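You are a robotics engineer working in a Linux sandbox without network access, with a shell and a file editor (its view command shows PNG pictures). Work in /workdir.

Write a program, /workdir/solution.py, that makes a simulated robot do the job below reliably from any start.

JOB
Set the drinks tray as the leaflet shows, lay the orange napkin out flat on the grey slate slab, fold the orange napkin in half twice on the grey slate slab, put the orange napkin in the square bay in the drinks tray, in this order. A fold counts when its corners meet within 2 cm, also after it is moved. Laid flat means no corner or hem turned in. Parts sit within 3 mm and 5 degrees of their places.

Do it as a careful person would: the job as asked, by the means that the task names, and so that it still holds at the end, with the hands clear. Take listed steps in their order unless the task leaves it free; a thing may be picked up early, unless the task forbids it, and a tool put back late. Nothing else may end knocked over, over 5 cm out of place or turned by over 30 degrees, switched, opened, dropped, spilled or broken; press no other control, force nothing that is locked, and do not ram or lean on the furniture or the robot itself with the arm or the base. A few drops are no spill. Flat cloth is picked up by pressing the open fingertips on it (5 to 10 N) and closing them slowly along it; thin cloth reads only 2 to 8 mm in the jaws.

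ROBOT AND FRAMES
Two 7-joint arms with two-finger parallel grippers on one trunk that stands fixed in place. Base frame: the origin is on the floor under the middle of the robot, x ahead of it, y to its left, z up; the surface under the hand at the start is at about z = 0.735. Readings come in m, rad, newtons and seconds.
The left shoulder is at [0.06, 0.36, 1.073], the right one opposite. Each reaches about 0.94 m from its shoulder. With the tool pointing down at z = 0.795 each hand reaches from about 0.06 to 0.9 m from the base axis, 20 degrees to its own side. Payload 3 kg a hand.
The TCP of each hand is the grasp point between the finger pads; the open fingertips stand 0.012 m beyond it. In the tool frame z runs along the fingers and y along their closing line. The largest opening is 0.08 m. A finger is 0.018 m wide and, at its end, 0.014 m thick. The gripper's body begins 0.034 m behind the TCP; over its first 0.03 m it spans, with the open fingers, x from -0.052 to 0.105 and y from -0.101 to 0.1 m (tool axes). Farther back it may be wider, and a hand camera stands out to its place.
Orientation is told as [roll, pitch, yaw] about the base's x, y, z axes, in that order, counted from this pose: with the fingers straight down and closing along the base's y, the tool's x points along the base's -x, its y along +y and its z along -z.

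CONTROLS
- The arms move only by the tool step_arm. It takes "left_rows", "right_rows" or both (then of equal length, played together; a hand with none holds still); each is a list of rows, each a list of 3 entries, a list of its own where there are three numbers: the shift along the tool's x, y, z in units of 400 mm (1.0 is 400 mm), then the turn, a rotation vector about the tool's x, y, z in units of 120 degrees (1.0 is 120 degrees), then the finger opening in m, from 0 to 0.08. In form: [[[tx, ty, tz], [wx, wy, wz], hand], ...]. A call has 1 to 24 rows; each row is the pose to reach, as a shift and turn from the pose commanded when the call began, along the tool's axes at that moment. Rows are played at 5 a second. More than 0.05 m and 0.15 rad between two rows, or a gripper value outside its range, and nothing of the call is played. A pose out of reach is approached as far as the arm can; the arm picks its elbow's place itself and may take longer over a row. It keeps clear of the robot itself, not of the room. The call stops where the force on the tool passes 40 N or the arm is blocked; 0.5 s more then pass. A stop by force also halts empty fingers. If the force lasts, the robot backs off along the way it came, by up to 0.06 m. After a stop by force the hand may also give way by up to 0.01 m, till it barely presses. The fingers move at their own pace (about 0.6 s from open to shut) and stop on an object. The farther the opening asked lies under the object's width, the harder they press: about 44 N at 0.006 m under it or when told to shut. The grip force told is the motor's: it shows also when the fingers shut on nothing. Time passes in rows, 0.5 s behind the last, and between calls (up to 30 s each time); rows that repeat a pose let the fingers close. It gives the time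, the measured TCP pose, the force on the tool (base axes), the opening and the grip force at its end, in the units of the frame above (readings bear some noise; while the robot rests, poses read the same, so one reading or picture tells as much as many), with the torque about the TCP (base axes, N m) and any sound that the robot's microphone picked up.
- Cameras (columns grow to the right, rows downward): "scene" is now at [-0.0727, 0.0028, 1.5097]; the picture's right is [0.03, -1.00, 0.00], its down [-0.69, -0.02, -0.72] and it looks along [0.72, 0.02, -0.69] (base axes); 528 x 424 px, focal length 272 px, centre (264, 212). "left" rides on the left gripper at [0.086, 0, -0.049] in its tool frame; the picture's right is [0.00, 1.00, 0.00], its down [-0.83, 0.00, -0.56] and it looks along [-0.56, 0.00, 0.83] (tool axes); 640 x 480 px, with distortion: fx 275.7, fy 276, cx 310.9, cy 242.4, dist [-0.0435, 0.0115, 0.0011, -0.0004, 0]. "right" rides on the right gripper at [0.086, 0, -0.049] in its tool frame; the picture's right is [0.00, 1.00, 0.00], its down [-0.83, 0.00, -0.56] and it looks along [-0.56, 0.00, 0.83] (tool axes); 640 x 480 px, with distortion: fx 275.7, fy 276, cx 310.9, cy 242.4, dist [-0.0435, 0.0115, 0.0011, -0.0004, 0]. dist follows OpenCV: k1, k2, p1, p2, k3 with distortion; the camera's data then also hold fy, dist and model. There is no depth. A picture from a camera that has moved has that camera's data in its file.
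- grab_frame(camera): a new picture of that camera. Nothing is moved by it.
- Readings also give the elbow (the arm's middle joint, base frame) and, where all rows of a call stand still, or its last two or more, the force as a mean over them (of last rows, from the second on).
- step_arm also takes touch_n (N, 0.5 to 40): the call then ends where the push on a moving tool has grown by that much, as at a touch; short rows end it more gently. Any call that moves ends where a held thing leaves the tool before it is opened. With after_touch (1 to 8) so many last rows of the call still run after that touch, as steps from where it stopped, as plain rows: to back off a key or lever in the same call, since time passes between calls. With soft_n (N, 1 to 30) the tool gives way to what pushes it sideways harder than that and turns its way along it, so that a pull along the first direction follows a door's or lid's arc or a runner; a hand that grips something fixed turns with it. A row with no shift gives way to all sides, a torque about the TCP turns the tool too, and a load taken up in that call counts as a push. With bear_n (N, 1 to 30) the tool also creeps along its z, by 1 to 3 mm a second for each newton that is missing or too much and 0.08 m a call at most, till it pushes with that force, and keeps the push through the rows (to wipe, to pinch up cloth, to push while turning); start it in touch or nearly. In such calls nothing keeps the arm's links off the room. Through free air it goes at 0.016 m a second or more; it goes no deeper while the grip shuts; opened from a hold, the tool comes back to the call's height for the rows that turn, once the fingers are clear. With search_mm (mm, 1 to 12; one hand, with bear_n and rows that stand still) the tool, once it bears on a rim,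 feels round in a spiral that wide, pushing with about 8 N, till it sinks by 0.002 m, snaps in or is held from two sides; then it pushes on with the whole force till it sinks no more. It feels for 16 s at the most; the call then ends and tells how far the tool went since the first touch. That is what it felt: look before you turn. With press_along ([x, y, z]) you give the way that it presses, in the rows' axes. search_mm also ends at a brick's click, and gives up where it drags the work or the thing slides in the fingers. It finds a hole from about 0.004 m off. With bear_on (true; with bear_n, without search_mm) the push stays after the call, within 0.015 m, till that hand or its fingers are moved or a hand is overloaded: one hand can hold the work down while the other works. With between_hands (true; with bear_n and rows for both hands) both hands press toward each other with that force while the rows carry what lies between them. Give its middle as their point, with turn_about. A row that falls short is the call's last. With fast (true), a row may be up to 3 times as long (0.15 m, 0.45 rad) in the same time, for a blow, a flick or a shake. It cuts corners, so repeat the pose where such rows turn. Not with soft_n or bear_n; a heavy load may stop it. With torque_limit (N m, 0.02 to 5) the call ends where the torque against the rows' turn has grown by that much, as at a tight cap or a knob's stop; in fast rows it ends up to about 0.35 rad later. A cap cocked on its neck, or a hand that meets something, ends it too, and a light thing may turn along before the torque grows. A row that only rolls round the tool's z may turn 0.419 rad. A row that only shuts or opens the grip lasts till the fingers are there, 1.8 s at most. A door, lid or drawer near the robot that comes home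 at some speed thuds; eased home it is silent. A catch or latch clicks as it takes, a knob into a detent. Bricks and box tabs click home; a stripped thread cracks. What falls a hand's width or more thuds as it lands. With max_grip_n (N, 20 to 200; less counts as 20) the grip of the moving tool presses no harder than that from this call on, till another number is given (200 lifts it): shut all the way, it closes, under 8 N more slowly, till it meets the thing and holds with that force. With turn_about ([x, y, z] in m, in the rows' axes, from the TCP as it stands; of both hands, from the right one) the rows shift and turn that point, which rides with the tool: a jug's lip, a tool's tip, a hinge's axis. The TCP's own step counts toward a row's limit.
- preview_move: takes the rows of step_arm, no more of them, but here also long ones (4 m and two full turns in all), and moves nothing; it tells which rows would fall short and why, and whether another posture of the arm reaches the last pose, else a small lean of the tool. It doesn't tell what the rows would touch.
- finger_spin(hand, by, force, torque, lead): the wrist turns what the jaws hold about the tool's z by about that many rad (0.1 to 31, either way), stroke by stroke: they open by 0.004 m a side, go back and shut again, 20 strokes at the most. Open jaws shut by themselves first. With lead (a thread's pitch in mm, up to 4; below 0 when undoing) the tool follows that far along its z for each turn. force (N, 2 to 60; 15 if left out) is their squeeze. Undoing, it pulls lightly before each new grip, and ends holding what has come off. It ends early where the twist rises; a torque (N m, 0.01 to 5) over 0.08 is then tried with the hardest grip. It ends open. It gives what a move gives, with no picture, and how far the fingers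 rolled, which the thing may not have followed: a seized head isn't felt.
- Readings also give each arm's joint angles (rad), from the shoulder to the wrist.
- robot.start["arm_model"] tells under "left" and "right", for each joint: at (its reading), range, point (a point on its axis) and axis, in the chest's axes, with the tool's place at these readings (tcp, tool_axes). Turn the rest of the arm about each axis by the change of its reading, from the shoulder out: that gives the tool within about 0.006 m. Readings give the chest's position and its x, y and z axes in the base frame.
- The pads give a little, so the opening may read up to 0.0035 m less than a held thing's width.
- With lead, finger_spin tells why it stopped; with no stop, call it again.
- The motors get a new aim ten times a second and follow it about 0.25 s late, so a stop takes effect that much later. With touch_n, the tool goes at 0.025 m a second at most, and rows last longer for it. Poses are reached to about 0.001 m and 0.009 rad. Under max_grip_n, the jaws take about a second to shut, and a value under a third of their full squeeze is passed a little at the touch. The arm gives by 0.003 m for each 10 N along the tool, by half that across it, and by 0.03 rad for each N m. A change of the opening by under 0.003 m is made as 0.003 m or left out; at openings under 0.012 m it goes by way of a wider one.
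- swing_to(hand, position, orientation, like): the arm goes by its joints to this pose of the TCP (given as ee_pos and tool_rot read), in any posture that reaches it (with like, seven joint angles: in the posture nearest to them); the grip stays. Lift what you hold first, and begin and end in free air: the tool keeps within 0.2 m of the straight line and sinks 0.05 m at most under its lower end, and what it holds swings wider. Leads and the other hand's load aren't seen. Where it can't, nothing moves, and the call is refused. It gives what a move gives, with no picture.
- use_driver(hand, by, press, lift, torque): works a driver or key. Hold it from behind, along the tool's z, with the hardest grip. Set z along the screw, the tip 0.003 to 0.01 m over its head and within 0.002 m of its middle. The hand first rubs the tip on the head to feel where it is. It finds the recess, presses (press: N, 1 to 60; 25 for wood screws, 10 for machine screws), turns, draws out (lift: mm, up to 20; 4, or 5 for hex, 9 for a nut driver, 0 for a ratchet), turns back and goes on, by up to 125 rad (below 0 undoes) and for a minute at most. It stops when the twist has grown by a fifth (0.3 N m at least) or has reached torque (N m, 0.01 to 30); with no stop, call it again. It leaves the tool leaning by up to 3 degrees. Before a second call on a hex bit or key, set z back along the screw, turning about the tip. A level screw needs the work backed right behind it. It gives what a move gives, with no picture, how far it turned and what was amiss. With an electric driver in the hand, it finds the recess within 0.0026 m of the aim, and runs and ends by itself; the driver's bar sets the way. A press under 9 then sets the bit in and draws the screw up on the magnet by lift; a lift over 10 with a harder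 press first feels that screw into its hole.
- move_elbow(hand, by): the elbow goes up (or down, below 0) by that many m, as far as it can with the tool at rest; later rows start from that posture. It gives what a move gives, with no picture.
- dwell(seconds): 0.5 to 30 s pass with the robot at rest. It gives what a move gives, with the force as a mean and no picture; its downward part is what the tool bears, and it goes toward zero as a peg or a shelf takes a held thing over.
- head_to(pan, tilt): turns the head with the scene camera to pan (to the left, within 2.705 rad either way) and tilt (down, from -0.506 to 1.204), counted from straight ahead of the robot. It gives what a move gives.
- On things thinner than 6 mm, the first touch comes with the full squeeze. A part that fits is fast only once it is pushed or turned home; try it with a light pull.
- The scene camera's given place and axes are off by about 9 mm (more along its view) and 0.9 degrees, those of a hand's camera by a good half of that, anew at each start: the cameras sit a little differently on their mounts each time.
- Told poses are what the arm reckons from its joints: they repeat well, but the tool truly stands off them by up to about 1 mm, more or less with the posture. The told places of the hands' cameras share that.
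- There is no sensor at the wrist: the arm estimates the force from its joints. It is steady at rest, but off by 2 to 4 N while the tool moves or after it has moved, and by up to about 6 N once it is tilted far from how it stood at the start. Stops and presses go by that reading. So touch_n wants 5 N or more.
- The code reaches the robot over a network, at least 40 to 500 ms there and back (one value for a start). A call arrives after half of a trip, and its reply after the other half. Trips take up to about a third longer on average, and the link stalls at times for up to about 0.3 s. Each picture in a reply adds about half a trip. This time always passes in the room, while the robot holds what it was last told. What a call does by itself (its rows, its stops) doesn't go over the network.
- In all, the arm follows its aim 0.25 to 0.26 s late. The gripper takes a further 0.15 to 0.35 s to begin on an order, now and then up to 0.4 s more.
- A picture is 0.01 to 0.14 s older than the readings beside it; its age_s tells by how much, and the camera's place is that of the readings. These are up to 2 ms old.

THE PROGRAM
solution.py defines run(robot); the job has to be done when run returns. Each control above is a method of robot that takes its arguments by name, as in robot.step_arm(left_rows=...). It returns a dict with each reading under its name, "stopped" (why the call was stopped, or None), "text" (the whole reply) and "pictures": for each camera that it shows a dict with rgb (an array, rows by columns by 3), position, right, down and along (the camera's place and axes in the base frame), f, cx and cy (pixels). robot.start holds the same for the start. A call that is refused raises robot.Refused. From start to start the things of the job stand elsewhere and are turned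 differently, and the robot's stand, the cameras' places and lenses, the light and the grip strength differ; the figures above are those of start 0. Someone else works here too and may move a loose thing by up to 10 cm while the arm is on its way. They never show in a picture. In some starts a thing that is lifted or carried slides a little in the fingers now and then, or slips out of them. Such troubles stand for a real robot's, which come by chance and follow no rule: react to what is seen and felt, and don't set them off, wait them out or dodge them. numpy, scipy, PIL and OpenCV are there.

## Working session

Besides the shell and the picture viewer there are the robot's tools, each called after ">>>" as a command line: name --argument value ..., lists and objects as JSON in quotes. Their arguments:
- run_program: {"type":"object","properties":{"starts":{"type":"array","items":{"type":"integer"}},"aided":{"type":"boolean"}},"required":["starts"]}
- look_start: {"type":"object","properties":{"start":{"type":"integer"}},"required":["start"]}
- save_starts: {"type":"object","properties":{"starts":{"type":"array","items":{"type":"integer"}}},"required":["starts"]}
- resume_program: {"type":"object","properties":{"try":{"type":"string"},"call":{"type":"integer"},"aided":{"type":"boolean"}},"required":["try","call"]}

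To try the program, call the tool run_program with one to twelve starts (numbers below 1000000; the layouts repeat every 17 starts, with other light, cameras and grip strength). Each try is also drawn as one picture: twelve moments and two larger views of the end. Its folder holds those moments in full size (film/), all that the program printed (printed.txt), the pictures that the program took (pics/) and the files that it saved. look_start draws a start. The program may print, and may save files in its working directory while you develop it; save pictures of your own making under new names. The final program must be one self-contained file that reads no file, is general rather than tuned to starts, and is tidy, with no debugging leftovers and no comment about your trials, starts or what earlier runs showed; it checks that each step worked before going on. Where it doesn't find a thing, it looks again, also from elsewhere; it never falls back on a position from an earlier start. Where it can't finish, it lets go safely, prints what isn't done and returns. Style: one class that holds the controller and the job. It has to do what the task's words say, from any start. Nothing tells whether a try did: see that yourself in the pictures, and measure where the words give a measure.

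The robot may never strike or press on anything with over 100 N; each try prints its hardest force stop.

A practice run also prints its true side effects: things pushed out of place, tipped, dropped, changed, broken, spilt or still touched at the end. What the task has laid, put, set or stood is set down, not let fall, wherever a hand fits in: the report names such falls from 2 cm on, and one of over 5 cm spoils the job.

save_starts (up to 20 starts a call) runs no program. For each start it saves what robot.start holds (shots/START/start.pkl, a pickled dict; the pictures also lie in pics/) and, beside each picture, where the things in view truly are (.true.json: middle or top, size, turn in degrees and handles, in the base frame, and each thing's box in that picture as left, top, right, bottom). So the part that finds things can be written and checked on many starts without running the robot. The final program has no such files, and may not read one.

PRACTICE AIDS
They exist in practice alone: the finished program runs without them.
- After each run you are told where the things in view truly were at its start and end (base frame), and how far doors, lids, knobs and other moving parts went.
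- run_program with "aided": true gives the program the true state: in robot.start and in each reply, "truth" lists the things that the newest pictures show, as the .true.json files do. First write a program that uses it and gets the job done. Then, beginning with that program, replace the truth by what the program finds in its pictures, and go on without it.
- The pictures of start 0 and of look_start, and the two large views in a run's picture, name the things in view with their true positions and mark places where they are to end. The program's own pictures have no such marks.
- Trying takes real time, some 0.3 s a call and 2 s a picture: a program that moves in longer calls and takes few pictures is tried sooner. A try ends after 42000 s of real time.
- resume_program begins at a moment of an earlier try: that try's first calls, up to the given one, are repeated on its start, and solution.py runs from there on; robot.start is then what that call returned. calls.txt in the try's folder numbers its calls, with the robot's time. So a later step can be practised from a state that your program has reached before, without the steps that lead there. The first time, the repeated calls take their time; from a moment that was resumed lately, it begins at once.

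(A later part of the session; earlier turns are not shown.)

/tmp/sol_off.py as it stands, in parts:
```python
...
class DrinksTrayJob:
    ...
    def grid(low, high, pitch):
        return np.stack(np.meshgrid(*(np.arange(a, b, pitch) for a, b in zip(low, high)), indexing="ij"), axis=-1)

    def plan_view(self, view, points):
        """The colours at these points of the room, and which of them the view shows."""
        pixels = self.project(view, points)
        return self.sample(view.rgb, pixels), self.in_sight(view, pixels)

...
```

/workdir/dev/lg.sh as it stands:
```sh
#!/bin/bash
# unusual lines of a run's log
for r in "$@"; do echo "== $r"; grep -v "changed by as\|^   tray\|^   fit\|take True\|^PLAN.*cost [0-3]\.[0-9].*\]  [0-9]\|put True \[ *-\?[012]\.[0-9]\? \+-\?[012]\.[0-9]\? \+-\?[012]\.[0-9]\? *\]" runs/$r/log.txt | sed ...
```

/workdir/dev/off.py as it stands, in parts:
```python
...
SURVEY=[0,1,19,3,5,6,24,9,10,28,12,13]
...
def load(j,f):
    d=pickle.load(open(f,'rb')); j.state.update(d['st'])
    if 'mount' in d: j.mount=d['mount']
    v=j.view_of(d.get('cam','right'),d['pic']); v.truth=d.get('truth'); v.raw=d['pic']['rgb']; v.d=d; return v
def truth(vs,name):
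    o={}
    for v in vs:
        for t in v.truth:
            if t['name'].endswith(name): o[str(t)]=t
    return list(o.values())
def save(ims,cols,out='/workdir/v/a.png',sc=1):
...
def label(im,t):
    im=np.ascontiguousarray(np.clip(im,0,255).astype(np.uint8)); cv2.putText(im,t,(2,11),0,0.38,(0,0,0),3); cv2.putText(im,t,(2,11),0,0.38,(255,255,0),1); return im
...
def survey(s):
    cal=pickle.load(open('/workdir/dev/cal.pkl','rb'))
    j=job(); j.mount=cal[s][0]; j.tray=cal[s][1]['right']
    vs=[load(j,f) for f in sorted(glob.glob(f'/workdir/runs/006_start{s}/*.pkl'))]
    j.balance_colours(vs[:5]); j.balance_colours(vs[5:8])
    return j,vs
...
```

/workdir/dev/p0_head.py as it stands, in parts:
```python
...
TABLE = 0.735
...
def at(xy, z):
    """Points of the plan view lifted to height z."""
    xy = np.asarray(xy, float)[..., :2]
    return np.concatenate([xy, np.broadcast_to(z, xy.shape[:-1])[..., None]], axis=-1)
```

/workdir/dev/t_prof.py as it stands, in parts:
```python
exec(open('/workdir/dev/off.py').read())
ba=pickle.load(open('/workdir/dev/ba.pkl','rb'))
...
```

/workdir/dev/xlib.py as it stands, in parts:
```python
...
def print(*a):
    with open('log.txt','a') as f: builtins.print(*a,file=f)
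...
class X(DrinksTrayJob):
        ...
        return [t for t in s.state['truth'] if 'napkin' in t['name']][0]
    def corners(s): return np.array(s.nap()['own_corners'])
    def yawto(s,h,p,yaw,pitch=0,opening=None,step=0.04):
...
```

```bash
cd /workdir; W=170 dev/lg.sh 009_start0 009_start11 | head -120
```

```text
== 009_start0
SURVEY 72.2 [ 0.781  -0.017   1.3995] pot(0.63,-0.28)0.70 lid(0.57,-0.37)0.62 gla(0.57,0.14)0.75 gla(0.60,-0.01)0.73 gla(0.53,-0.03)0.71 gla(0.54,-0.30)0.68 gla(0.60,-0.2
  !right [-0.2 -0.5 -1.1] 182.9 153.5 [0.8583, -0.3092, 0.8959] [0.002, 0.04, 0.792] [1.5, 1.1, -1.0] 0.0256 43.8  ['right: row 2 (row 2: the arm is stretched; short by 0
  !right [ -1.9   0.3 -36.7] 186.0 156.2 [0.8566, -0.3084, 0.9333] [-0.002, 0.037, 0.785] [0.9, -1.8, 2.8] 0.08 0.0  ['right: row 2 (row 2: the arm is stretched; short by
TUMBLED 44 lid [ 0.721 -0.292  0.756] [-0.6501  0.6197 -0.4397] q 0.47 v 0.51 [244.7 407.7 726.7] tilt 116 138 8
TUMBLED 47 lid [ 0.766 -0.403  0.778] [ 0.843  -0.5369 -0.0328] q 0.60 v 0.18 [303.9 295.7 775.9] tilt 92 138 9
  !left [-14.6   3.7   7.3] 301.2 259.9 [0.8582, 0.1557, 0.9376] [0.002, -0.096, -0.262] [0.5, -0.3, 0.1] 0.0794 0.0  ['left: row 23 (row 23: the arm is stretched; short 
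TUMBLED 50 lid [0.94  0.134 0.778] [ 0.9993 -0.0303  0.022 ] q 0.61 v 0.12 [485.8 841.7 750.8] tilt 89 138 7
TUMBLED 53 glass [0.622 0.14  0.753] [ 0.7273 -0.686   0.0206] q 0.74 v 0.90 [0.3 0.9 1.2] tilt 89 89 5
TUMBLED 56 decanter [ 0.814 -0.349  0.762] [-0.6643 -0.7474  0.0021] q 0.52 v 0.79 [3.9 6.3 0.8] tilt 90 90 13
TUMBLED 59 stopper [ 0.721 -0.289  0.749] [0.9005 0.0656 0.4298] q 0.91 v 0.94 [-0.5  1.1  0.1] tilt 65 66 4
SURVEY 371.9 [ 0.7811 -0.017   1.3994] pot(0.66,-0.34)0.71 gla(0.60,-0.01)0.73 gla(0.53,-0.03)0.73 gla(0.59,-0.09)0.68 gla(0.61,-0.21)0.68 gla(0.54,-0.30)0.66 rin(0.74,-0
  !right [-0.9  1.  -0.7] 416.9 385.8 [0.7383, 0.0307, 0.8676] [-0.03, 1.134, 2.327] [-1.8, -1.9, 6.2] 0.0248 41.3  []
SLID 65 decanter [-13.2849  -0.      -1.5631] [  2.7  -4.4 -13.5]
 put True [  6.1 133.3  38. ] 426.2 397.3 [0.7369, 0.0325, 0.9081] [-0.032, 1.222, 2.327] [0.1, 2.4, 1.7] 0.0347 0.1  []
SITS 66 decanter False [  6.1 133.3  38. ]
SITS 68 decanter True [  5.7 132.2  38. ]
PLAN stopper right cost 12.4 [ 65. 172. 135.] [ 0.6957 -0.2951  0.7401] [0.7417 0.0262 0.857 ]  433.9
SLID 72 stopper [ 0.1875 -0.     -1.0361] [-0.4  0.8  0.4]
 put True [ -0.3   1.8 114.7] 465.2 437.2 [0.7397, 0.0274, 0.9231] [-0.075, 1.122, 2.29] [1.0, 0.7, 1.9] 0.0368 0.0  []
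SITS 73 stopper False [ -0.3   1.8 114.7]
SITS 75 stopper False [ -0.4   1.2 114.7]
  !left [-13.7   3.3   8.5] 560.1 510.0 [0.8591, 0.1582, 0.9388] [0.0, -0.101, -0.258] [0.0, -1.9, 0.1] 0.0794 0.1  ['left: row 23 (row 23: the arm is stretched; short by
TUMBLED 89 lid [0.94   0.1369 0.778 ] [ 0.9993 -0.0379  0.0039] q 0.64 v 0.11 [485.5 841.8 750.9] tilt 90 138 7
TUMBLED 92 lid [0.814  0.1789 0.756 ] [-0.1507 -0.9886 -0.0042] q 0.46 v 0.16 [349.  883.7 734.3] tilt 90 138 8
TUMBLED 95 glass [0.619  0.1399 0.753 ] [ 0.7362 -0.6759  0.034 ] q 0.74 v 0.93 [0.4 0.5 1.1] tilt 88 89 5
TUMBLED 98 stopper [0.7    0.2809 0.771 ] [0.1655 0.7008 0.6939] q 0.43 v 0.49 [-33.1 261.2  -5.3] tilt 46 0 5
TUMBLED 101 stopper [0.754  0.3349 0.749 ] [-0.0329 -0.733  -0.6794] q 0.54 v 0.41 [ 15.5 320.6 -14.9] tilt 133 0 4
SURVEY 637.1 [ 0.7812 -0.0171  1.3987] dec(0.74,0.03)0.00 pot(0.66,-0.34)0.71 gla(0.53,-0.03)0.72 gla(0.60,-0.01)0.70 gla(0.54,-0.30)0.69 gla(0.61,-0.21)0.67 gla(0.60,-0.
PLAN stopper left cost 19.8 [125.  90. 135.] [0.7581 0.3593 0.7588] [ 0.7168 -0.1439  0.7588] RELAY [ 0.7071 -0.7071  0.    ] 637.1
 take False 656.0 610.9 [0.7577, 0.3372, 0.7936] [-0.035, -0.134, 1.501] [0.0, -0.5, -0.1] 0.0445 0.0  []
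  !left [-13.7   2.1   7.7] 733.6 672.3 [0.8591, 0.1555, 0.938] [0.002, -0.103, -0.253] [0.6, -0.9, 1.6] 0.0794 0.2  ['left: row 23 (row 23: the arm is stretched; short b
TUMBLED 116 lid [0.94   0.1354 0.778 ] [ 0.9992 -0.0387 -0.0082] q 0.63 v 0.13 [485.4 842.1 752. ] tilt 90 138 7
TUMBLED 119 lid [0.814  0.1804 0.756 ] [-0.1001 -0.995  -0.001 ] q 0.45 v 0.15 [355.1 883.7 752.8] tilt 90 138 7
TUMBLED 122 lid [ 0.73   -0.2156  0.756 ] [0.2446 0.889  0.3871] q 0.50 v 0.14 [275.4 511.5 738.1] tilt 67 138 6
TUMBLED 125 glass [0.619  0.1414 0.753 ] [ 0.7336 -0.6791  0.0269] q 0.72 v 0.94 [0.4 0.6 1. ] tilt 88 89 6
TUMBLED 128 stopper [0.715  0.3574 0.771 ] [-0.3666  0.9286  0.0571] q 0.47 v 0.60 [-18.1 325.2   3.5] tilt 87 0 4
TUMBLED 131 stopper [0.7    0.2794 0.771 ] [-0.8543 -0.4468  0.2656] q 0.38 v 0.54 [-35.4 265.3  -6.8] tilt 75 0 4
TUMBLED 134 stopper [0.754  0.3364 0.749 ] [-0.2046  0.6943  0.69  ] q 0.57 v 0.42 [ 16.9 314.5 -21.5] tilt 46 0 4
SURVEY 853.9 [ 0.7814 -0.0156  1.3997] dec(0.74,0.03)0.00 pot(0.66,-0.34)0.71 gla(0.60,-0.01)0.65 gla(0.54,-0.30)0.65 gla(0.53,-0.03)0.64 gla(0.61,-0.21)0.64 gla(0.60,-0.
PLAN stopper left cost 32.6 [  28.  -82. -112.] [0.7627 0.3265 0.7266] [0.7422 0.0277 0.857 ]  853.9
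 take False 867.3 810.1 [0.7553, 0.3488, 0.7882] [0.122, -0.318, -1.435] [2.4, -1.3, 0.2] 0.0445 0.1  []
  !left [-14.    2.5   6.8] 943.0 871.0 [0.8588, 0.1558, 0.9371] [-0.009, -0.101, -0.26] [1.4, -1.0, -0.9] 0.0794 0.0  ['left: row 23 (row 23: the arm is stretched; short
TUMBLED 149 lid [0.94   0.1353 0.778 ] [ 0.9992 -0.0388  0.0024] q 0.62 v 0.12 [485.4 842.  751.8] tilt 90 138 8
TUMBLED 152 lid [0.814  0.1803 0.756 ] [-0.0941 -0.9956  0.0007] q 0.47 v 0.15 [355.3 883.9 752.5] tilt 90 138 6
TUMBLED 155 lid [ 0.73   -0.2157  0.756 ] [ 0.5046  0.8633 -0.0149] q 0.51 v 0.05 [274.5 509.2 751.4] tilt 91 138 5
TUMBLED 158 glass [0.619  0.1413 0.753 ] [ 0.7359 -0.6768  0.02  ] q 0.71 v 0.93 [0.5 0.6 1. ] tilt 89 89 4
TUMBLED 161 stopper [0.754  0.3363 0.749 ] [-0.1178 -0.9    -0.4197] q 0.56 v 0.37 [ 16.6 322.4 -15.8] tilt 115 0 3
SURVEY 1030.4 [ 0.781  -0.0157  1.3996] dec(0.74,0.03)0.00 pot(0.66,-0.34)0.69 gla(0.53,-0.03)0.65 gla(0.54,-0.29)0.65 gla(0.60,-0.01)0.64 gla(0.61,-0.21)0.63 gla(0.60,-0
PLAN stopper left cost 26.5 [90. 82. 45.] [0.7608 0.3641 0.753 ] [ 0.7332 -0.0625  0.7588] RELAY [-0.7071 -0.7071  0.    ] 1030.4
 take False 1047.5 975.8 [0.7562, 0.3369, 0.7892] [0.005, -0.436, 1.44] [-1.5, -0.3, -0.8] 0.0445 0.1  []
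  !left [-14.4   3.9   8.3] 1122.8 1034.2 [0.8584, 0.1572, 0.9386] [0.002, -0.101, -0.257] [1.1, 0.5, -1.5] 0.0794 0.0  ['left: row 23 (row 23: the arm is stretched; shor
TUMBLED 176 lid [0.94   0.1353 0.778 ] [ 0.9992 -0.0375  0.0098] q 0.61 v 0.11 [485.2 841.8 751.4] tilt 89 138 6
TUMBLED 179 lid [0.814  0.1803 0.756 ] [-0.0986 -0.9951  0.002 ] q 0.47 v 0.16 [355.7 883.9 751.8] tilt 90 138 6
TUMBLED 182 lid [ 0.712  -0.1047  0.778 ] [-0.6592 -0.7515 -0.0273] q 0.58 v 0.14 [251.2 591.8 761.6] tilt 92 138 5
TUMBLED 185 glass [0.619  0.1413 0.753 ] [ 0.725  -0.6887 -0.0122] q 0.69 v 0.93 [0.1 1.1 1.7] tilt 91 89 5
TUMBLED 188 stopper [0.754  0.3363 0.749 ] [-0.115  -0.9085 -0.4017] q 0.63 v 0.37 [ 16.3 322.7 -15.4] tilt 114 0 4
SURVEY 1207.9 [ 0.781  -0.0157  1.3997] dec(0.74,0.03)0.00 pot(0.66,-0.34)0.68 gla(0.60,-0.01)0.64 gla(0.53,-0.03)0.63 gla(0.54,-0.30)0.62 gla(0.61,-0.21)0.62 gla(0.60,-0
PLAN stopper left cost 26.3 [88. 82. 45.] [0.7604 0.3646 0.7531] [ 0.7332 -0.0625  0.7588] RELAY [-0.7071 -0.7071  0.    ] 1207.9
 take False 1226.3 1134.0 [0.7573, 0.3361, 0.7894] [0.005, -0.46, 1.445] [0.3, -0.7, -0.6] 0.0445 0.0  []
  !left [-13.8   4.5   8.2] 1302.2 1194.9 [0.859, 0.1577, 0.9385] [0.002, -0.1, -0.262] [1.8, 0.3, -0.8] 0.0794 0.1  ['left: row 23 (row 23: the arm is stretched; short b
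TUMBLED 203 lid [0.94   0.1352 0.778 ] [ 0.9992 -0.0387 -0.0015] q 0.61 v 0.11 [485.5 841.6 751.6] tilt 90 138 5
TUMBLED 206 lid [0.814  0.1802 0.756 ] [-0.1573 -0.9876  0.0013] q 0.48 v 0.15 [349.9 883.4 729.9] tilt 90 138 5
TUMBLED 209 lid [ 0.73   -0.2158  0.756 ] [ 0.3457  0.9384 -0.0003] q 0.54 v 0.07 [275.8 507.7 751.4] tilt 90 138 5
TUMBLED 212 glass [0.634  0.1292 0.753 ] [ 0.7365 -0.6741  0.0557] q 0.73 v 0.92 [0.5 0.1 0.7] tilt 87 89 5
TUMBLED 215 stopper [0.754  0.3362 0.749 ] [ 0.3521 -0.5771 -0.7369] q 0.60 v 0.37 [ 14.2 320.8 -13.7] tilt 137 0 4
SURVEY 1386.0 [ 0.781  -0.0158  1.3993] dec(0.74,0.03)0.00 pot(0.66,-0.34)0.73 gla(0.54,-0.30)0.67 gla(0.60,-0.01)0.67 gla(0.61,-0.21)0.65 gla(0.53,-0.03)0.62 gla(0.60,-0
== 009_start11
SURVEY 70.2 [ 0.7849 -0.0678 -1.6368] pot(0.67,-0.37)0.70 lid(0.58,-0.34)0.72 gla(0.60,0.12)0.74 gla(0.57,-0.13)0.68 gla(0.53,0.02)0.68 gla(0.53,-0.22)0.68 gla(0.60,-0.21
  !right [-0.8  0.3 -0.4] 176.3 166.1 [0.8054, -0.3316, 0.8964] [-0.002, 0.37, 0.782] [-0.3, -0.2, -4.2] 0.0262 42.5  ['right: row 4 (row 4: the arm is stretched; short b
  !right [ -2.4   0.3 -49.7] 179.1 168.5 [0.8038, -0.3316, 0.9203] [-0.005, 0.372, 0.78] [-0.1, 1.1, -0.5] 0.0799 0.1  ['right: row 1 (row 1: the arm is stretched; short 
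TUMBLED 44 pot [ 0.739  -0.3308  0.76  ] [0.0801 0.7382 0.6698] q 0.50 v 0.25 [-12793.4 -10876.8  60746.6] tilt 48 33 8
TUMBLED 47 pot [0.955  0.0952 0.771 ] [0.7635 0.5339 0.3635] q 0.48 v 0.06 [-12598.9 -10471.2  60763.4] tilt 69 33 8
TUMBLED 50 pot [ 0.574  -0.3428  0.771 ] [-0.8921 -0.2112  0.3995] q 0.33 v 0.09 [-12975.1 -10911.8  60767. ] tilt 66 33 7
TUMBLED 53 glass [0.598  0.0922 0.753 ] [ 0.3044 -0.9508  0.0569] q 0.82 v 0.95 [-0.3 -0.7  1.6] tilt 87 87 7
TUMBLED 56 stopper [ 0.733  -0.3218  0.76  ] [-0.4509  0.8491  0.2751] q 0.89 v 0.50 [-1.7  0.2 -0.4] tilt 74 75 3
SURVEY 351.4 [ 0.7848 -0.0678 -1.6365] lid(0.55,-0.38)0.72 gla(0.57,-0.13)0.70 gla(0.53,0.02)0.70 gla(0.53,-0.22)0.69 gla(0.60,-0.21)0.66 gla(0.61,0.02)0.59 dec(0.78,-0.3
  !right [-1.8  0.5 -9.8] 389.6 384.5 [0.8275, -0.1061, 0.8557] [0.01, 0.117, 3.075] [-6.5, -4.9, 3.9] 0.0248 41.4  []
SLID 61 decanter [4.5007 0.     0.3269] [-1.4 -0.6  0.6]
TUMBLED 81 pot [0.955  0.0956 0.771 ] [ 0.799  -0.447   0.4023] q 0.47 v 0.14 [-12581.5 -10482.5  60737.9] tilt 66 33 8
TUMBLED 84 pot [ 0.577  -0.3454  0.771 ] [-0.8836 -0.2128  0.4172] q 0.35 v 0.10 [-12981.9 -10907.5  60765.3] tilt 65 33 5
TUMBLED 87 glass [0.598  0.0926 0.753 ] [ 0.308  -0.9494  0.0616] q 0.84 v 0.95 [-0.4 -0.7  1.8] tilt 86 87 7
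SURVEY 561.0 [ 0.7847 -0.0704 -1.6426] dec(0.83,-0.11)0.00 sto(0.83,-0.11)0.00 lid(0.55,-0.38)0.77 gla(0.57,-0.13)0.71 gla(0.60,-0.21)0.68 gla(0.53,-0.22)0.67 gla(0.53,0.
TUMBLED 101 pot [0.955  0.0956 0.771 ] [ 0.8123 -0.5822 -0.0354] q 0.47 v 0.16 [-12581.6 -10481.2  60743.4] tilt 92 33 6
TUMBLED 104 pot [ 0.577  -0.3454  0.771 ] [-0.1962 -0.3751  0.906 ] q 0.31 v 0.21 [-12981.3 -10921.6  60767.1] tilt 25 33 7
TUMBLED 107 glass [0.598  0.0926 0.753 ] [ 0.3043 -0.9507  0.0607] q 0.83 v 0.95 [-0.5 -0.8  1.4] tilt 87 87 5
SURVEY 693.6 [ 0.7847 -0.0704 -1.6419] dec(0.83,-0.11)0.00 sto(0.83,-0.11)0.00 lid(0.55,-0.38)0.73 gla(0.53,0.02)0.69 gla(0.57,-0.13)0.69 gla(0.53,-0.22)0.68 gla(0.60,-0.
TUMBLED 121 pot [0.955  0.0959 0.771 ] [ 0.8022 -0.4434  0.3998] q 0.45 v 0.16 [-12581.4 -10482.   60737.6] tilt 66 33 6
TUMBLED 124 pot [ 0.577  -0.3451  0.771 ] [-0.1971 -0.3676  0.9089] q 0.34 v 0.21 [-12981.3 -10921.7  60767. ] tilt 25 33 6
TUMBLED 127 glass [0.598  0.0899 0.753 ] [ 0.307  -0.9496  0.0636] q 0.84 v 0.95 [-0.5 -0.9  1.4] tilt 86 87 5
SURVEY 822.2 [ 0.7848 -0.0701 -1.6418] dec(0.83,-0.11)0.00 sto(0.83,-0.11)0.00 lid(0.55,-0.38)0.74 gla(0.53,-0.22)0.68 gla(0.53,0.02)0.68 gla(0.57,-0.13)0.67 gla(0.60,-0.
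TUMBLED 141 pot [0.955 0.096 0.771] [ 0.8343 -0.431   0.3437] q 0.47 v 0.15 [-12582.9 -10482.   60738.9] tilt 70 33 7
TUMBLED 144 pot [ 0.577 -0.345  0.771] [-0.1948 -0.3813  0.9037] q 0.31 v 0.21 [-12981.5 -10921.4  60767. ] tilt 25 33 7
TUMBLED 147 glass [0.598 0.09  0.753] [ 0.302  -0.9517  0.055 ] q 0.82 v 0.95 [-0.5 -1.   1.6] tilt 87 87 4
SURVEY 954.2 [ 0.7846 -0.07   -1.6419] dec(0.83,-0.11)0.00 sto(0.83,-0.11)0.00 lid(0.55,-0.38)0.75 gla(0.57,-0.13)0.67 gla(0.53,0.02)0.67 gla(0.60,-0.21)0.66 gla(0.53,-0.
TUMBLED 161 pot [0.955  0.0958 0.771 ] [ 0.8048 -0.4338  0.4051] q 0.48 v 0.15 [-12581.2 -10482.6  60736.6] tilt 66 33 5
TUMBLED 164 pot [ 0.577  -0.3452  0.771 ] [-0.1843 -0.3764  0.9079] q 0.33 v 0.21 [-12981.5 -10921.8  60767. ] tilt 25 33 5
TUMBLED 167 glass [0.598  0.0898 0.753 ] [ 0.3033 -0.9501  0.0733] q 0.83 v 0.95 [-0.4 -0.9  1.5] tilt 86 87 5
SURVEY 1078.7 [ 0.7846 -0.0702 -1.6418] dec(0.83,-0.11)0.00 sto(0.83,-0.11)0.00 lid(0.55,-0.38)0.73 gla(0.57,-0.13)0.67 gla(0.53,-0.22)0.67 gla(0.60,-0.21)0.65 gla(0.53,0
TUMBLED 181 pot [0.958  0.0869 0.771 ] [0.9257 0.0254 0.3775] q 0.55 v 0.13 [-12569.5 -10489.5  60731.6] tilt 68 33 6
TUMBLED 184 pot [ 0.577  -0.3451  0.771 ] [-0.2059 -0.3661  0.9075] q 0.31 v 0.21 [-12981.2 -10921.7  60767.3] tilt 25 33 5
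TUMBLED 187 glass [0.598  0.0899 0.753 ] [ 0.3121 -0.948   0.062 ] q 0.80 v 0.95 [-0.3 -0.9  1.4] tilt 86 87 5
SURVEY 1204.8 [ 0.7846 -0.0701 -1.6414] dec(0.83,-0.11)0.00 sto(0.83,-0.11)0.00 lid(0.55,-0.38)0.74 gla(0.53,0.02)0.69 gla(0.57,-0.13)0.68 gla(0.53,-0.22)0.66 gla(0.60,-0
TUMBLED 201 pot [0.958  0.0869 0.771 ] [0.926  0.0246 0.3767] q 0.54 v 0.13 [-12570.7 -10489.5  60734.9] tilt 68 33 6
TUMBLED 204 pot [ 0.577  -0.3451  0.771 ] [-0.1928 -0.3728  0.9076] q 0.31 v 0.22 [-12981.5 -10921.9  60765.6] tilt 25 33 5
TUMBLED 207 glass [0.598  0.0899 0.753 ] [ 0.3013 -0.9522  0.0509] q 0.83 v 0.95 [-0.5 -0.9  1.3] tilt 87 87 5
SURVEY 1334.8 [ 0.7848 -0.0701 -1.6417] dec(0.83,-0.11)0.00 sto(0.83,-0.11)0.00 lid(0.55,-0.38)0.73 gla(0.57,-0.13)0.70 gla(0.53,0.02)0.67 gla(0.53,-0.22)0.67 gla(0.60,-0
TUMBLED 221 pot [0.958 0.087 0.771] [0.9261 0.0295 0.3762] q 0.58 v 0.13 [-12569.1 -10489.6  60730.8] tilt 68 33 9
TUMBLED 224 pot [ 0.577 -0.345  0.771] [-0.1893 -0.3751  0.9074] q 0.30 v 0.22 [-12981.2 -10921.9  60765.7] tilt 25 33 5
TUMBLED 227 glass [0.598 0.09  0.753] [ 0.303  -0.9509  0.0638] q 0.83 v 0.95 [-0.6 -0.9  1.4] tilt 86 87 5
SURVEY 1465.1 [ 0.7847 -0.07   -1.6417] dec(0.83,-0.11)0.00 sto(0.83,-0.11)0.00 lid(0.55,-0.38)0.70 gla(0.57,-0.13)0.69 gla(0.53,-0.22)0.69 gla(0.53,0.02)0.67 gla(0.60,-0
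TUMBLED 241 pot [0.955  0.0958 0.771 ] [ 0.802  -0.4348  0.4095] q 0.45 v 0.15 [-12581.3 -10482.5  60737.3] tilt 66 33 8
TUMBLED 244 pot [ 0.577  -0.3452  0.771 ] [-0.1936 -0.3821  0.9036] q 0.31 v 0.21 [-12981.7 -10921.7  60767.2] tilt 25 33 7
TUMBLED 247 glass [0.598  0.0898 0.753 ] [ 0.3083 -0.9496  0.0559] q 0.83 v 0.95 [-0.4 -1.   1.1] tilt 87 87 7
SURVEY 1598.9 [ 0.7846 -0.0702 -1.6415] dec(0.83,-0.11)0.00 sto(0.83,-0.11)0.00 lid(0.55,-0.38)0.73 gla(0.57,-0.13)0.68 gla(0.53,0.02)0.68 gla(0.53,-0.22)0.67 gla(0.60,-0
TUMBLED 261 pot [0.955  0.0958 0.771 ] [0.9197 0.2126 0.3301] q 0.49 v 0.02 [-12597.7 -10474.7  60748.1] tilt 71 33 8
TUMBLED 264 pot [ 0.577  -0.3452  0.771 ] [-0.1959 -0.3772  0.9052] q 0.32 v 0.21 [-12981.4 -10922.1  60766.6] tilt 25 33 6
TUMBLED 267 glass [0.598  0.0898 0.753 ] [ 0.3042 -0.9504  0.0647] q 0.83 v 0.95 [-0.5 -0.7  1.6] tilt 86 87 6
SURVEY 1731.3 [ 0.7846 -0.0702 -1.6415] dec(0.83,-0.11)0.00 sto(0.83,-0.11)0.00 lid(0.55,-0.38)0.71 gla(0.57,-0.13)0.71 gla(0.53,-0.22)0.69 gla(0.53,0.02)0.67 gla(0.60,-0
```

```bash
cd /workdir
ls runs runs/005_start0 | head -60; cat dev/x1.py; cat dev/off.py; cat dev/mont.py; cat dev/build.sh
```

```text
runs:
002_start1
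003_start0
004_start0
005_start0
005_start1
005_start3
005_start4
006_start0
006_start1
006_start10
006_start12
006_start13
006_start19
006_start24
006_start28
006_start3
006_start5
006_start6
006_start9
007_start0
007_start1
007_start9
008_start12
008_start14
008_start2
008_start5
008_start7
008_start9
009_start0
009_start11
009_start3
009_start8

runs/005_start0:
001hang.pkl
002laid.pkl
003hang.pkl
004laid.pkl
005hang.pkl
006laid.pkl
007top.pkl
calls.txt
film
film.png
pics
printed.txt
solution.py
def run(robot):
    s=X(robot); h='left'
    slab=np.array([0.72,0.313])
    C=s.corners(); m=np.array(s.nap()['centre'])
    d=unit((m-C[3])[:2]); yaw=bearing(d)
    s.move('right',[0.5,-0.2,1.05])
    s.xpinch(h,C[3][:2]+0.025*d,wrap(yaw+0.785,np.pi)-0.785)
    s.move(h,at(slab+[0.1,-0.05],1.10),step=0.03); s.log('up')
    s.yawto('right',[0.62,0.10,1.02],0.9,-0.25);s.log('r','right')
    u=unit([-1,0.8])
    for k,tw in enumerate([0,1.57,-1.57]):
        s.yawto(h,at(slab-0.13*u,1.10),bearing(-u)+tw)
        s.fingers(h,[0]*4)
        s.snap('right','hang'); print(s.corners())
        s.through(h,[(at(slab-0.13*u,1.07),s.aim[h][1]),(at(slab+0.19*u,0.77),s.aim[h][1])],step=0.03); s.log('laid')
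        s.snap('right','laid'); print(s.corners(),s.nap()['lies_open'])
    s.move(h,at(slab+0.19*u,0.753)); s.fingers(h,[0.04]); s.move(h,at(slab+0.19*u,0.85))
    s.move('right',[0.5,-0.2,1.05],attitude())
    s.yawto(h,at(slab+[0.05,0],0.98),0,0.35,0.08); s.snap(h,'top'); s.log('top')
import glob,pickle,sys,os
src=''.join(open(f).read() for f in sorted(glob.glob('/workdir/dev/p[0-9]*.py')))
open('/tmp/sol_off.py','w').write(src)
exec(compile(src,'/tmp/sol_off.py','exec'),globals())
np.set_printoptions(precision=4,suppress=True,linewidth=200)
SURVEY=[0,1,19,3,5,6,24,9,10,28,12,13]
def job():
    return DrinksTrayJob(SimpleNamespace(start=pickle.load(open('/workdir/shots/0/start.pkl','rb'))))
def load(j,f):
    d=pickle.load(open(f,'rb')); j.state.update(d['st'])
    if 'mount' in d: j.mount=d['mount']
    v=j.view_of(d.get('cam','right'),d['pic']); v.truth=d.get('truth'); v.raw=d['pic']['rgb']; v.d=d; return v
def truth(vs,name):
    o={}
    for v in vs:
        for t in v.truth:
            if t['name'].endswith(name): o[str(t)]=t
    return list(o.values())
def save(ims,cols,out='/workdir/v/a.png',sc=1):
    ims=[np.clip(i,0,255).astype(np.uint8) for i in ims]
    ims=[np.dstack([i]*3) if i.ndim==2 else i for i in ims]
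    H=max(i.shape[0] for i in ims);W=max(i.shape[1] for i in ims)
    ims=[cv2.copyMakeBorder(i,0,H-i.shape[0]+1,0,W-i.shape[1]+1,0) for i in ims]
    while len(ims)%cols: ims.append(ims[0]*0)
    im=np.vstack([np.hstack(ims[i:i+cols]) for i in range(0,len(ims),cols)])[:,:,::-1]
    if sc!=1: im=cv2.resize(im,None,fx=sc,fy=sc,interpolation=cv2.INTER_AREA if sc<1 else cv2.INTER_CUBIC)
    cv2.imwrite(out,im)
def label(im,t):
    im=np.ascontiguousarray(np.clip(im,0,255).astype(np.uint8)); cv2.putText(im,t,(2,11),0,0.38,(0,0,0),3); cv2.putText(im,t,(2,11),0,0.38,(255,255,0),1); return im
NAMES={'decanter':'decanter','stopper':'glass stopper','pot':'olive pot','lid':'pot lid','glass':'liqueur glass','ring':'stopper ring'}
def trueparts(j,vs):
    return [j.part(k,[*t['centre'][:2],t['foot_top_z'][0]]) for k,n in NAMES.items() for t in truth(vs,n)]
def survey(s):
    cal=pickle.load(open('/workdir/dev/cal.pkl','rb'))
    j=job(); j.mount=cal[s][0]; j.tray=cal[s][1]['right']
    vs=[load(j,f) for f in sorted(glob.glob(f'/workdir/runs/006_start{s}/*.pkl'))]
    j.balance_colours(vs[:5]); j.balance_colours(vs[5:8])
    return j,vs
def full(f):
    j=job(); d=pickle.load(open(f,'rb'))
    j.white=d['white']; j.tray=d['tray']; j.parts=d['parts']; j.held=d['held']
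    return j,load(j,f)
def dots(im,P,c,sc=1):
    for q in P: cv2.circle(im,tuple(np.round(np.clip((q+0.5)*sc-0.5,-9999,9999)).astype(int).tolist()),1 if sc>1.5 else 0,c,-1)
def overlay(j,v,parts=None,sc=1):
    im=cv2.resize(v.raw,None,fx=sc,fy=sc,interpolation=cv2.INTER_CUBIC)
    for p in (j.parts+([j.carried(v.camera)] if j.held.get(v.camera) else []) if parts is None else parts):
        try: dots(im,j.outline(v,p)[1],(255,0,255),sc)
        except Exception as e: pass
    P=j.tray_edges(v,False)[0]; dots(im,j.project(v,at(j.on_tray(P),P[:,2])),(0,255,255),sc)
    return im
def G(p): return sorted(glob.glob('/workdir/runs/'+p))
import sys,pickle,cv2,numpy as np
# usage: mont.py out cols scale [-r] files...
a=sys.argv[1:]; out=a[0]; cols=int(a[1]); sc=float(a[2]); fs=a[3:]
rot='-r' in fs; fs=[f for f in fs if f!='-r']
ims=[]
for f in fs:
    im=pickle.load(open(f,'rb'))['pic']['rgb'][:,:,::-1].copy() if f.endswith('.pkl') else cv2.imread(f)
    if rot: im=im[::-1,::-1].copy()
    im=cv2.resize(im,None,fx=sc,fy=sc,interpolation=cv2.INTER_CUBIC if sc>1 else cv2.INTER_AREA)
    lab='/'.join(f.replace('/pics','').split('/')[-2:])[:-4]
    cv2.putText(im,lab,(3,12),0,0.4,(0,0,0),3);cv2.putText(im,lab,(3,12),0,0.4,(0,255,255),1)
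    ims.append(im)
H=max(i.shape[0] for i in ims);W=max(i.shape[1] for i in ims)
ims=[cv2.copyMakeBorder(i,0,H-i.shape[0],0,W-i.shape[1],0) for i in ims]
while len(ims)%cols: ims.append(ims[0]*0)
cv2.imwrite(out,np.vstack([np.hstack(ims[i:i+cols]) for i in range(0,len(ims),cols)]))
#!/bin/bash
cd /workdir
if [ -z "$1" ]; then cat dev/p[0-9]*.py dev/tail.py > solution.py; else cat dev/p[0-9]*.py dev/xlib.py dev/$1 > solution.py; fi
python3 -c "import ast;ast.parse(open('solution.py').read())"
```

```bash
cd /workdir; cat > /tmp/a.py <<'E'
exec(open('/workdir/dev/off.py').read())
ims=[]
for s in SURVEY:
    j,vs=survey(s)
    v=vs[-1]
    n=truth([v],'napkin')[0]; sl=truth([v],'slab')[0]
    c=np.array(sl['centre'][:2])
    P=j.grid(c-0.19,c+0.19,0.0012)[::-1,::-1]
    col,seen=j.plan_view(v,at(P,TABLE+0.003))
    im=label(col*seen[...,None],f"{s} {n['lies_open']} top {n['top_z']}")
    for i,q in enumerate(n['own_corners']):
        px=((P[0,0]-np.array(q[:2]))/0.0012)[::-1].astype(int)
        cv2.circle(im,tuple(px.tolist()),3,(0,0,255),1); cv2.putText(im,f"{i}:{(q[2]-TABLE)*1e3:.0f}",tuple((px+4).tolist()),0,0.35,(255,255,255),1)
    ims.append(im)
print(n,sl)
save(ims,4)
E
python3 /tmp/a.py
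```

```text
Traceback (most recent call last):
  File "/tmp/a.py", line 7, in <module>
    c=np.array(sl['centre'][:2])
               ~~^^^^^^^^^^
KeyError: 'centre'
```

View /workdir/v/a.png

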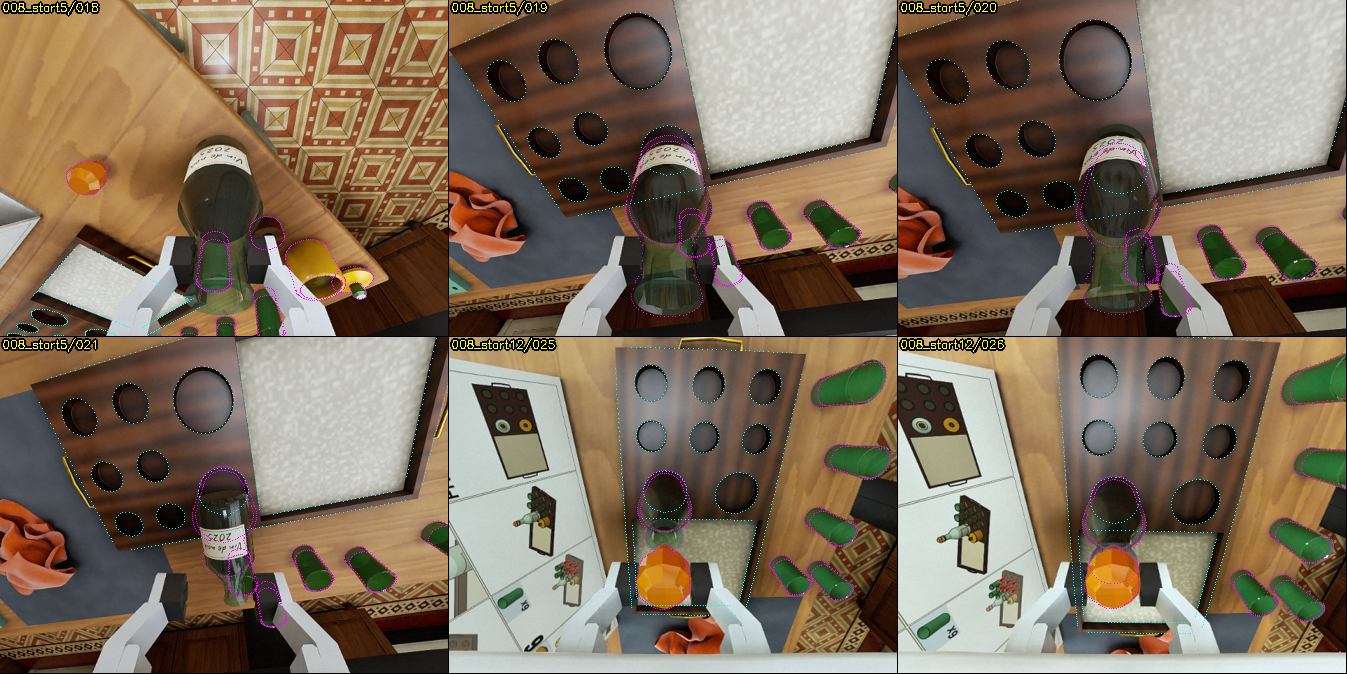

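```bash
cd /workdir; sed -i "s/c=np.array(sl\['centre'\]\[:2\])/c=np.array((sl.get('top') or sl.get('top_centre') or list(sl.values())[1])[:2])/" /tmp/a.py; python3 - <<'E'
exec(open('/workdir/dev/off.py').read())
j,vs=survey(0); print(truth(vs[-1:],'slab'))
E
python3 /tmp/a.py
```

```text
[{'name': 'grey slate slab', 'top': [0.72, 0.313, 0.735], 'size': [0.36, 0.335], 'yaw': 0.0}]Traceback (most recent call last):
  File "/tmp/a.py", line 6, in <module>
    n=truth([v],'napkin')[0]; sl=truth([v],'slab')[0]
                                 ~~~~~~~~~~~~~~~~~^^^
IndexError: list index out of range
```

```bash
cd /workdir; sed -i "s/v=vs\[-1\]/v=vs[5]/; s/truth(\[v\],/truth(vs,/g" /tmp/a.py; cat dev/x2.py; python3 /tmp/a.py
```

```text
def run(robot):
    s=X(robot); pi=np.pi
    s.move('left',[0.45,0.42,1.05])
    h='right'
    s.move(h,at(s.aim[h][0],1.03))
    for p,y,t in [((0.62,-0.30,0.98),0,0.15),((0.64,-0.05,0.98),0,0.15),((0.74,-0.22,0.98),pi/2,0.1),((0.74,-0.06,0.95),pi,0.45),((0.80,-0.33,0.96),pi,0.5)]:
        s.yawto(h,p,y,t); s.log('v',h); s.snap(h,'r')
    s.yawto(h,[0.45,-0.42,1.05],0,0)
    h='left'
    for p,y,t in [((0.64,0.0,0.98),0,0.15),((0.74,0.14,0.98),-pi/2,0.1),((0.74,0.0,0.95),-pi,0.45),((0.70,0.3,1.0),-pi,0.45)]:
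        s.yawto(h,p,y,t); s.log('v',h); s.snap(h,'l')
{'name': 'orange napkin', 'centre': [0.731, 0.203, 0.749], 'corners': [[0.659, 0.297, 0.737], [0.629, 0.161, 0.745], [0.732, 0.109, 0.741], [0.812, 0.231, 0.751]], 'top_z': 0.789, 'own_corners': [[0.772, 0.239, 0.736], [0.773, 0.151, 0.753], [0.736, 0.153, 0.74], [0.659, 0.297, 0.737]], 'lies_open': 0.36} {'name': 'grey slate slab', 'top': [0.72, 0.213, 0.735], 'size': [0.36, 0.335], 'yaw': 0.0}
```

View /workdir/v/a.png

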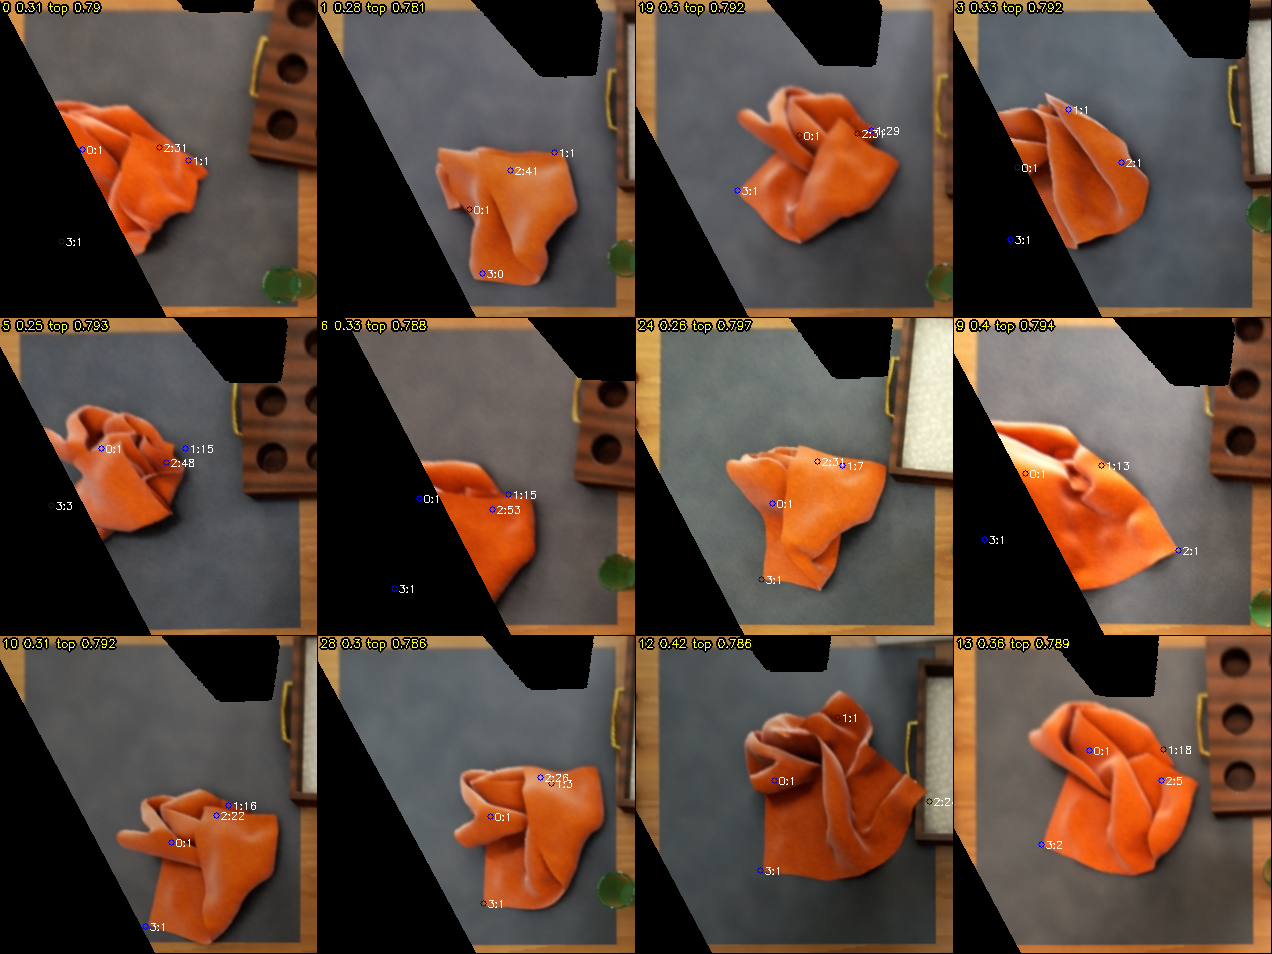

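```bash
cd /workdir; python3 dev/mont.py v/a.png 4 0.5 runs/005_start{0,1,3,4}/001hang.pkl runs/005_start{0,1,3,4}/003hang.pkl runs/005_start{0,1,3,4}/007top.pkl; grep -A4 "^r " runs/005_start{0,1,3,4}/printed.txt | cut -c1-120
```

```text
runs/005_start0/printed.txt:r 18.1 51.3 [0.62, 0.0989, 1.0209] [ 0.  -1.1  0.9] [0.001, -0.246, 0.901] [-0.6, 1.1, 0.4] 
runs/005_start0/printed.txt-[[0.815 0.237 0.864]
runs/005_start0/printed.txt- [0.863 0.181 0.756]
runs/005_start0/printed.txt- [0.756 0.261 0.858]
runs/005_start0/printed.txt- [0.802 0.245 1.096]]
--
runs/005_start1/printed.txt:r 16.6 51.7 [0.6198, 0.1007, 1.0194] [-0.2  0.7 -0.6] [0.0, -0.251, 0.899] [0.5, -0.8, -2.2]
runs/005_start1/printed.txt-[[0.844 0.258 0.918]
runs/005_start1/printed.txt- [0.825 0.182 0.828]
runs/005_start1/printed.txt- [0.797 0.286 0.894]
runs/005_start1/printed.txt- [0.794 0.259 1.077]]
--
runs/005_start3/printed.txt:r 21.1 58.0 [0.6193, 0.0999, 1.0204] [-0.7 -0.1  0.4] [-0.003, -0.246, 0.904] [-0.2, -1.9, 1
runs/005_start3/printed.txt-[[0.818 0.242 0.866]
runs/005_start3/printed.txt- [0.845 0.211 0.754]
runs/005_start3/printed.txt- [0.823 0.275 0.842]
runs/005_start3/printed.txt- [0.801 0.261 1.087]]
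--
runs/005_start4/printed.txt:r 17.3 45.3 [0.6196, 0.1, 1.0188] [-0.4 -0.  -1.2] [-0.004, -0.25, 0.904] [0.6, -0.9, -0.9] 
runs/005_start4/printed.txt-[[0.883 0.288 0.893]
runs/005_start4/printed.txt- [0.862 0.216 0.765]
runs/005_start4/printed.txt- [0.805 0.253 0.849]
runs/005_start4/printed.txt- [0.808 0.259 1.087]]
```

View /workdir/v/a.png

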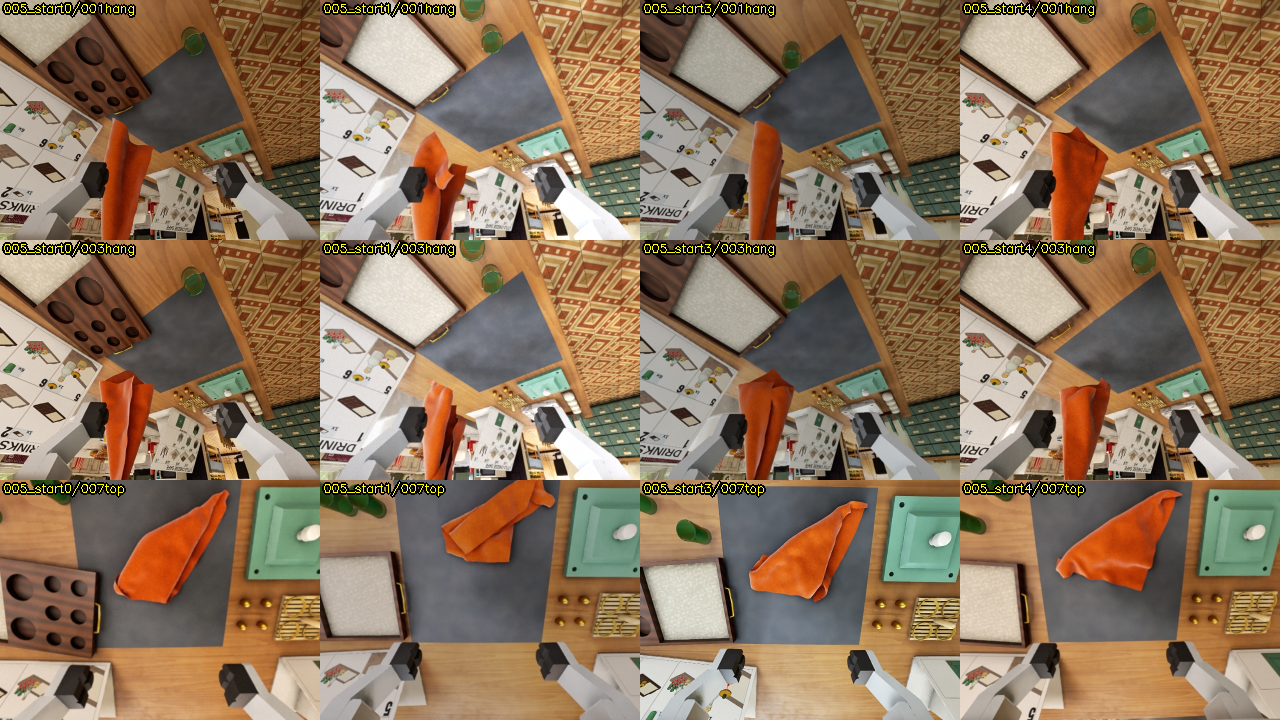

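```bash
cd /workdir
python3 - <<'E'
import json,glob,numpy as np
for s in range(17):
    T=json.load(open(glob.glob(f'/workdir/shots/{s}/pics/*scene*.true.json')[0]))
    T=T if isinstance(T,list) else T.get('things',T)
    g=lambda n:[t for t in T if t['name'].endswith(n)]
    sl=g('slab')[0]['top']; tr=g('walnut drinks tray')[0]; a=np.radians(tr['yaw']); c=np.array(tr['centre'][:2])
    u=np.array([np.cos(a),np.sin(a)]); v=np.array([-u[1],u[0]])
    C=[c+i*.195*u+j*.102*v for i in(-1,1) for j in(-1,1)]; C=sorted(C,key=lambda p:-p[1])[:2]
    print(s,sl[:2],np.round(sorted([list(p-sl[:2]) for p in C]),3).tolist(),round(tr['yaw']),[np.round(np.array(t['centre'][:2])-sl[:2],2).tolist() for t in g('liqueur glass') if t['centre'][1]>sl[1]-.3])
print([(t['name'],t.get('centre') or t.get('top'),t.get('size')) for t in T if (t.get('centre') or t.get('top'))[1]>sl[1]+.15])
E
```

```text
0 [0.72, 0.313] [[-0.005, -0.121], [0.196, -0.157]] 80 [[-0.15, -0.18]]
1 [0.72, 0.313] [[-0.041, -0.179], [0.163, -0.175]] -89 [[-0.13, -0.2], [-0.13, -0.26]]
2 [0.72, 0.263] [[-0.051, -0.187], [0.153, -0.191]] 89 [[-0.2, -0.27], [-0.15, -0.2]]
3 [0.72, 0.313] [[-0.036, -0.167], [0.168, -0.156]] -87 [[-0.08, -0.21]]
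4 [0.72, 0.313] [[-0.018, -0.201], [0.186, -0.219]] -95 [[-0.16, -0.22], [-0.1, -0.28]]
5 [0.72, 0.313] [[-0.025, -0.115], [0.179, -0.115]] 90 [[-0.09, -0.28]]Traceback (most recent call last):
  File "<stdin>", line 6, in <module>
IndexError: list index out of range
```

```bash
cd /workdir; python3 - <<'E'
import json,glob,numpy as np
for s in range(5,17):
    T=[]
    for f in glob.glob(f'/workdir/shots/{s}/pics/*.true.json'):
        t=json.load(open(f)); T+=[x for x in t if x not in T]
    g=lambda n:[t for t in T if t['name'].endswith(n)]
    if not g('slab'): print(s,'no slab',g('napkin')[0]['centre'],g('walnut drinks tray')[0]['centre']); continue
    sl=g('slab')[0]['top']; tr=g('walnut drinks tray')[0]; a=np.radians(tr['yaw']); c=np.array(tr['centre'][:2])
    u=np.array([np.cos(a),np.sin(a)]); v=np.array([-u[1],u[0]])
    C=[c+i*.195*u+j*.102*v for i in(-1,1) for j in(-1,1)]; C=sorted(C,key=lambda p:-p[1])[:2]
    print(s,sl[:2],np.round(sorted([list(p-sl[:2]) for p in C]),3).tolist(),round(tr['yaw']))
print([(t['name'],t.get('centre') or t.get('top'),t.get('size')) for t in T if (t.get('centre') or t.get('top'))[1]>sl[1]+.15][:9])
E
```

```text
Traceback (most recent call last):
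  File "<stdin>", line 7, in <module>
  File "<stdin>", line 6, in <lambda>
TypeError: string indices must be integers, not 'str'
```

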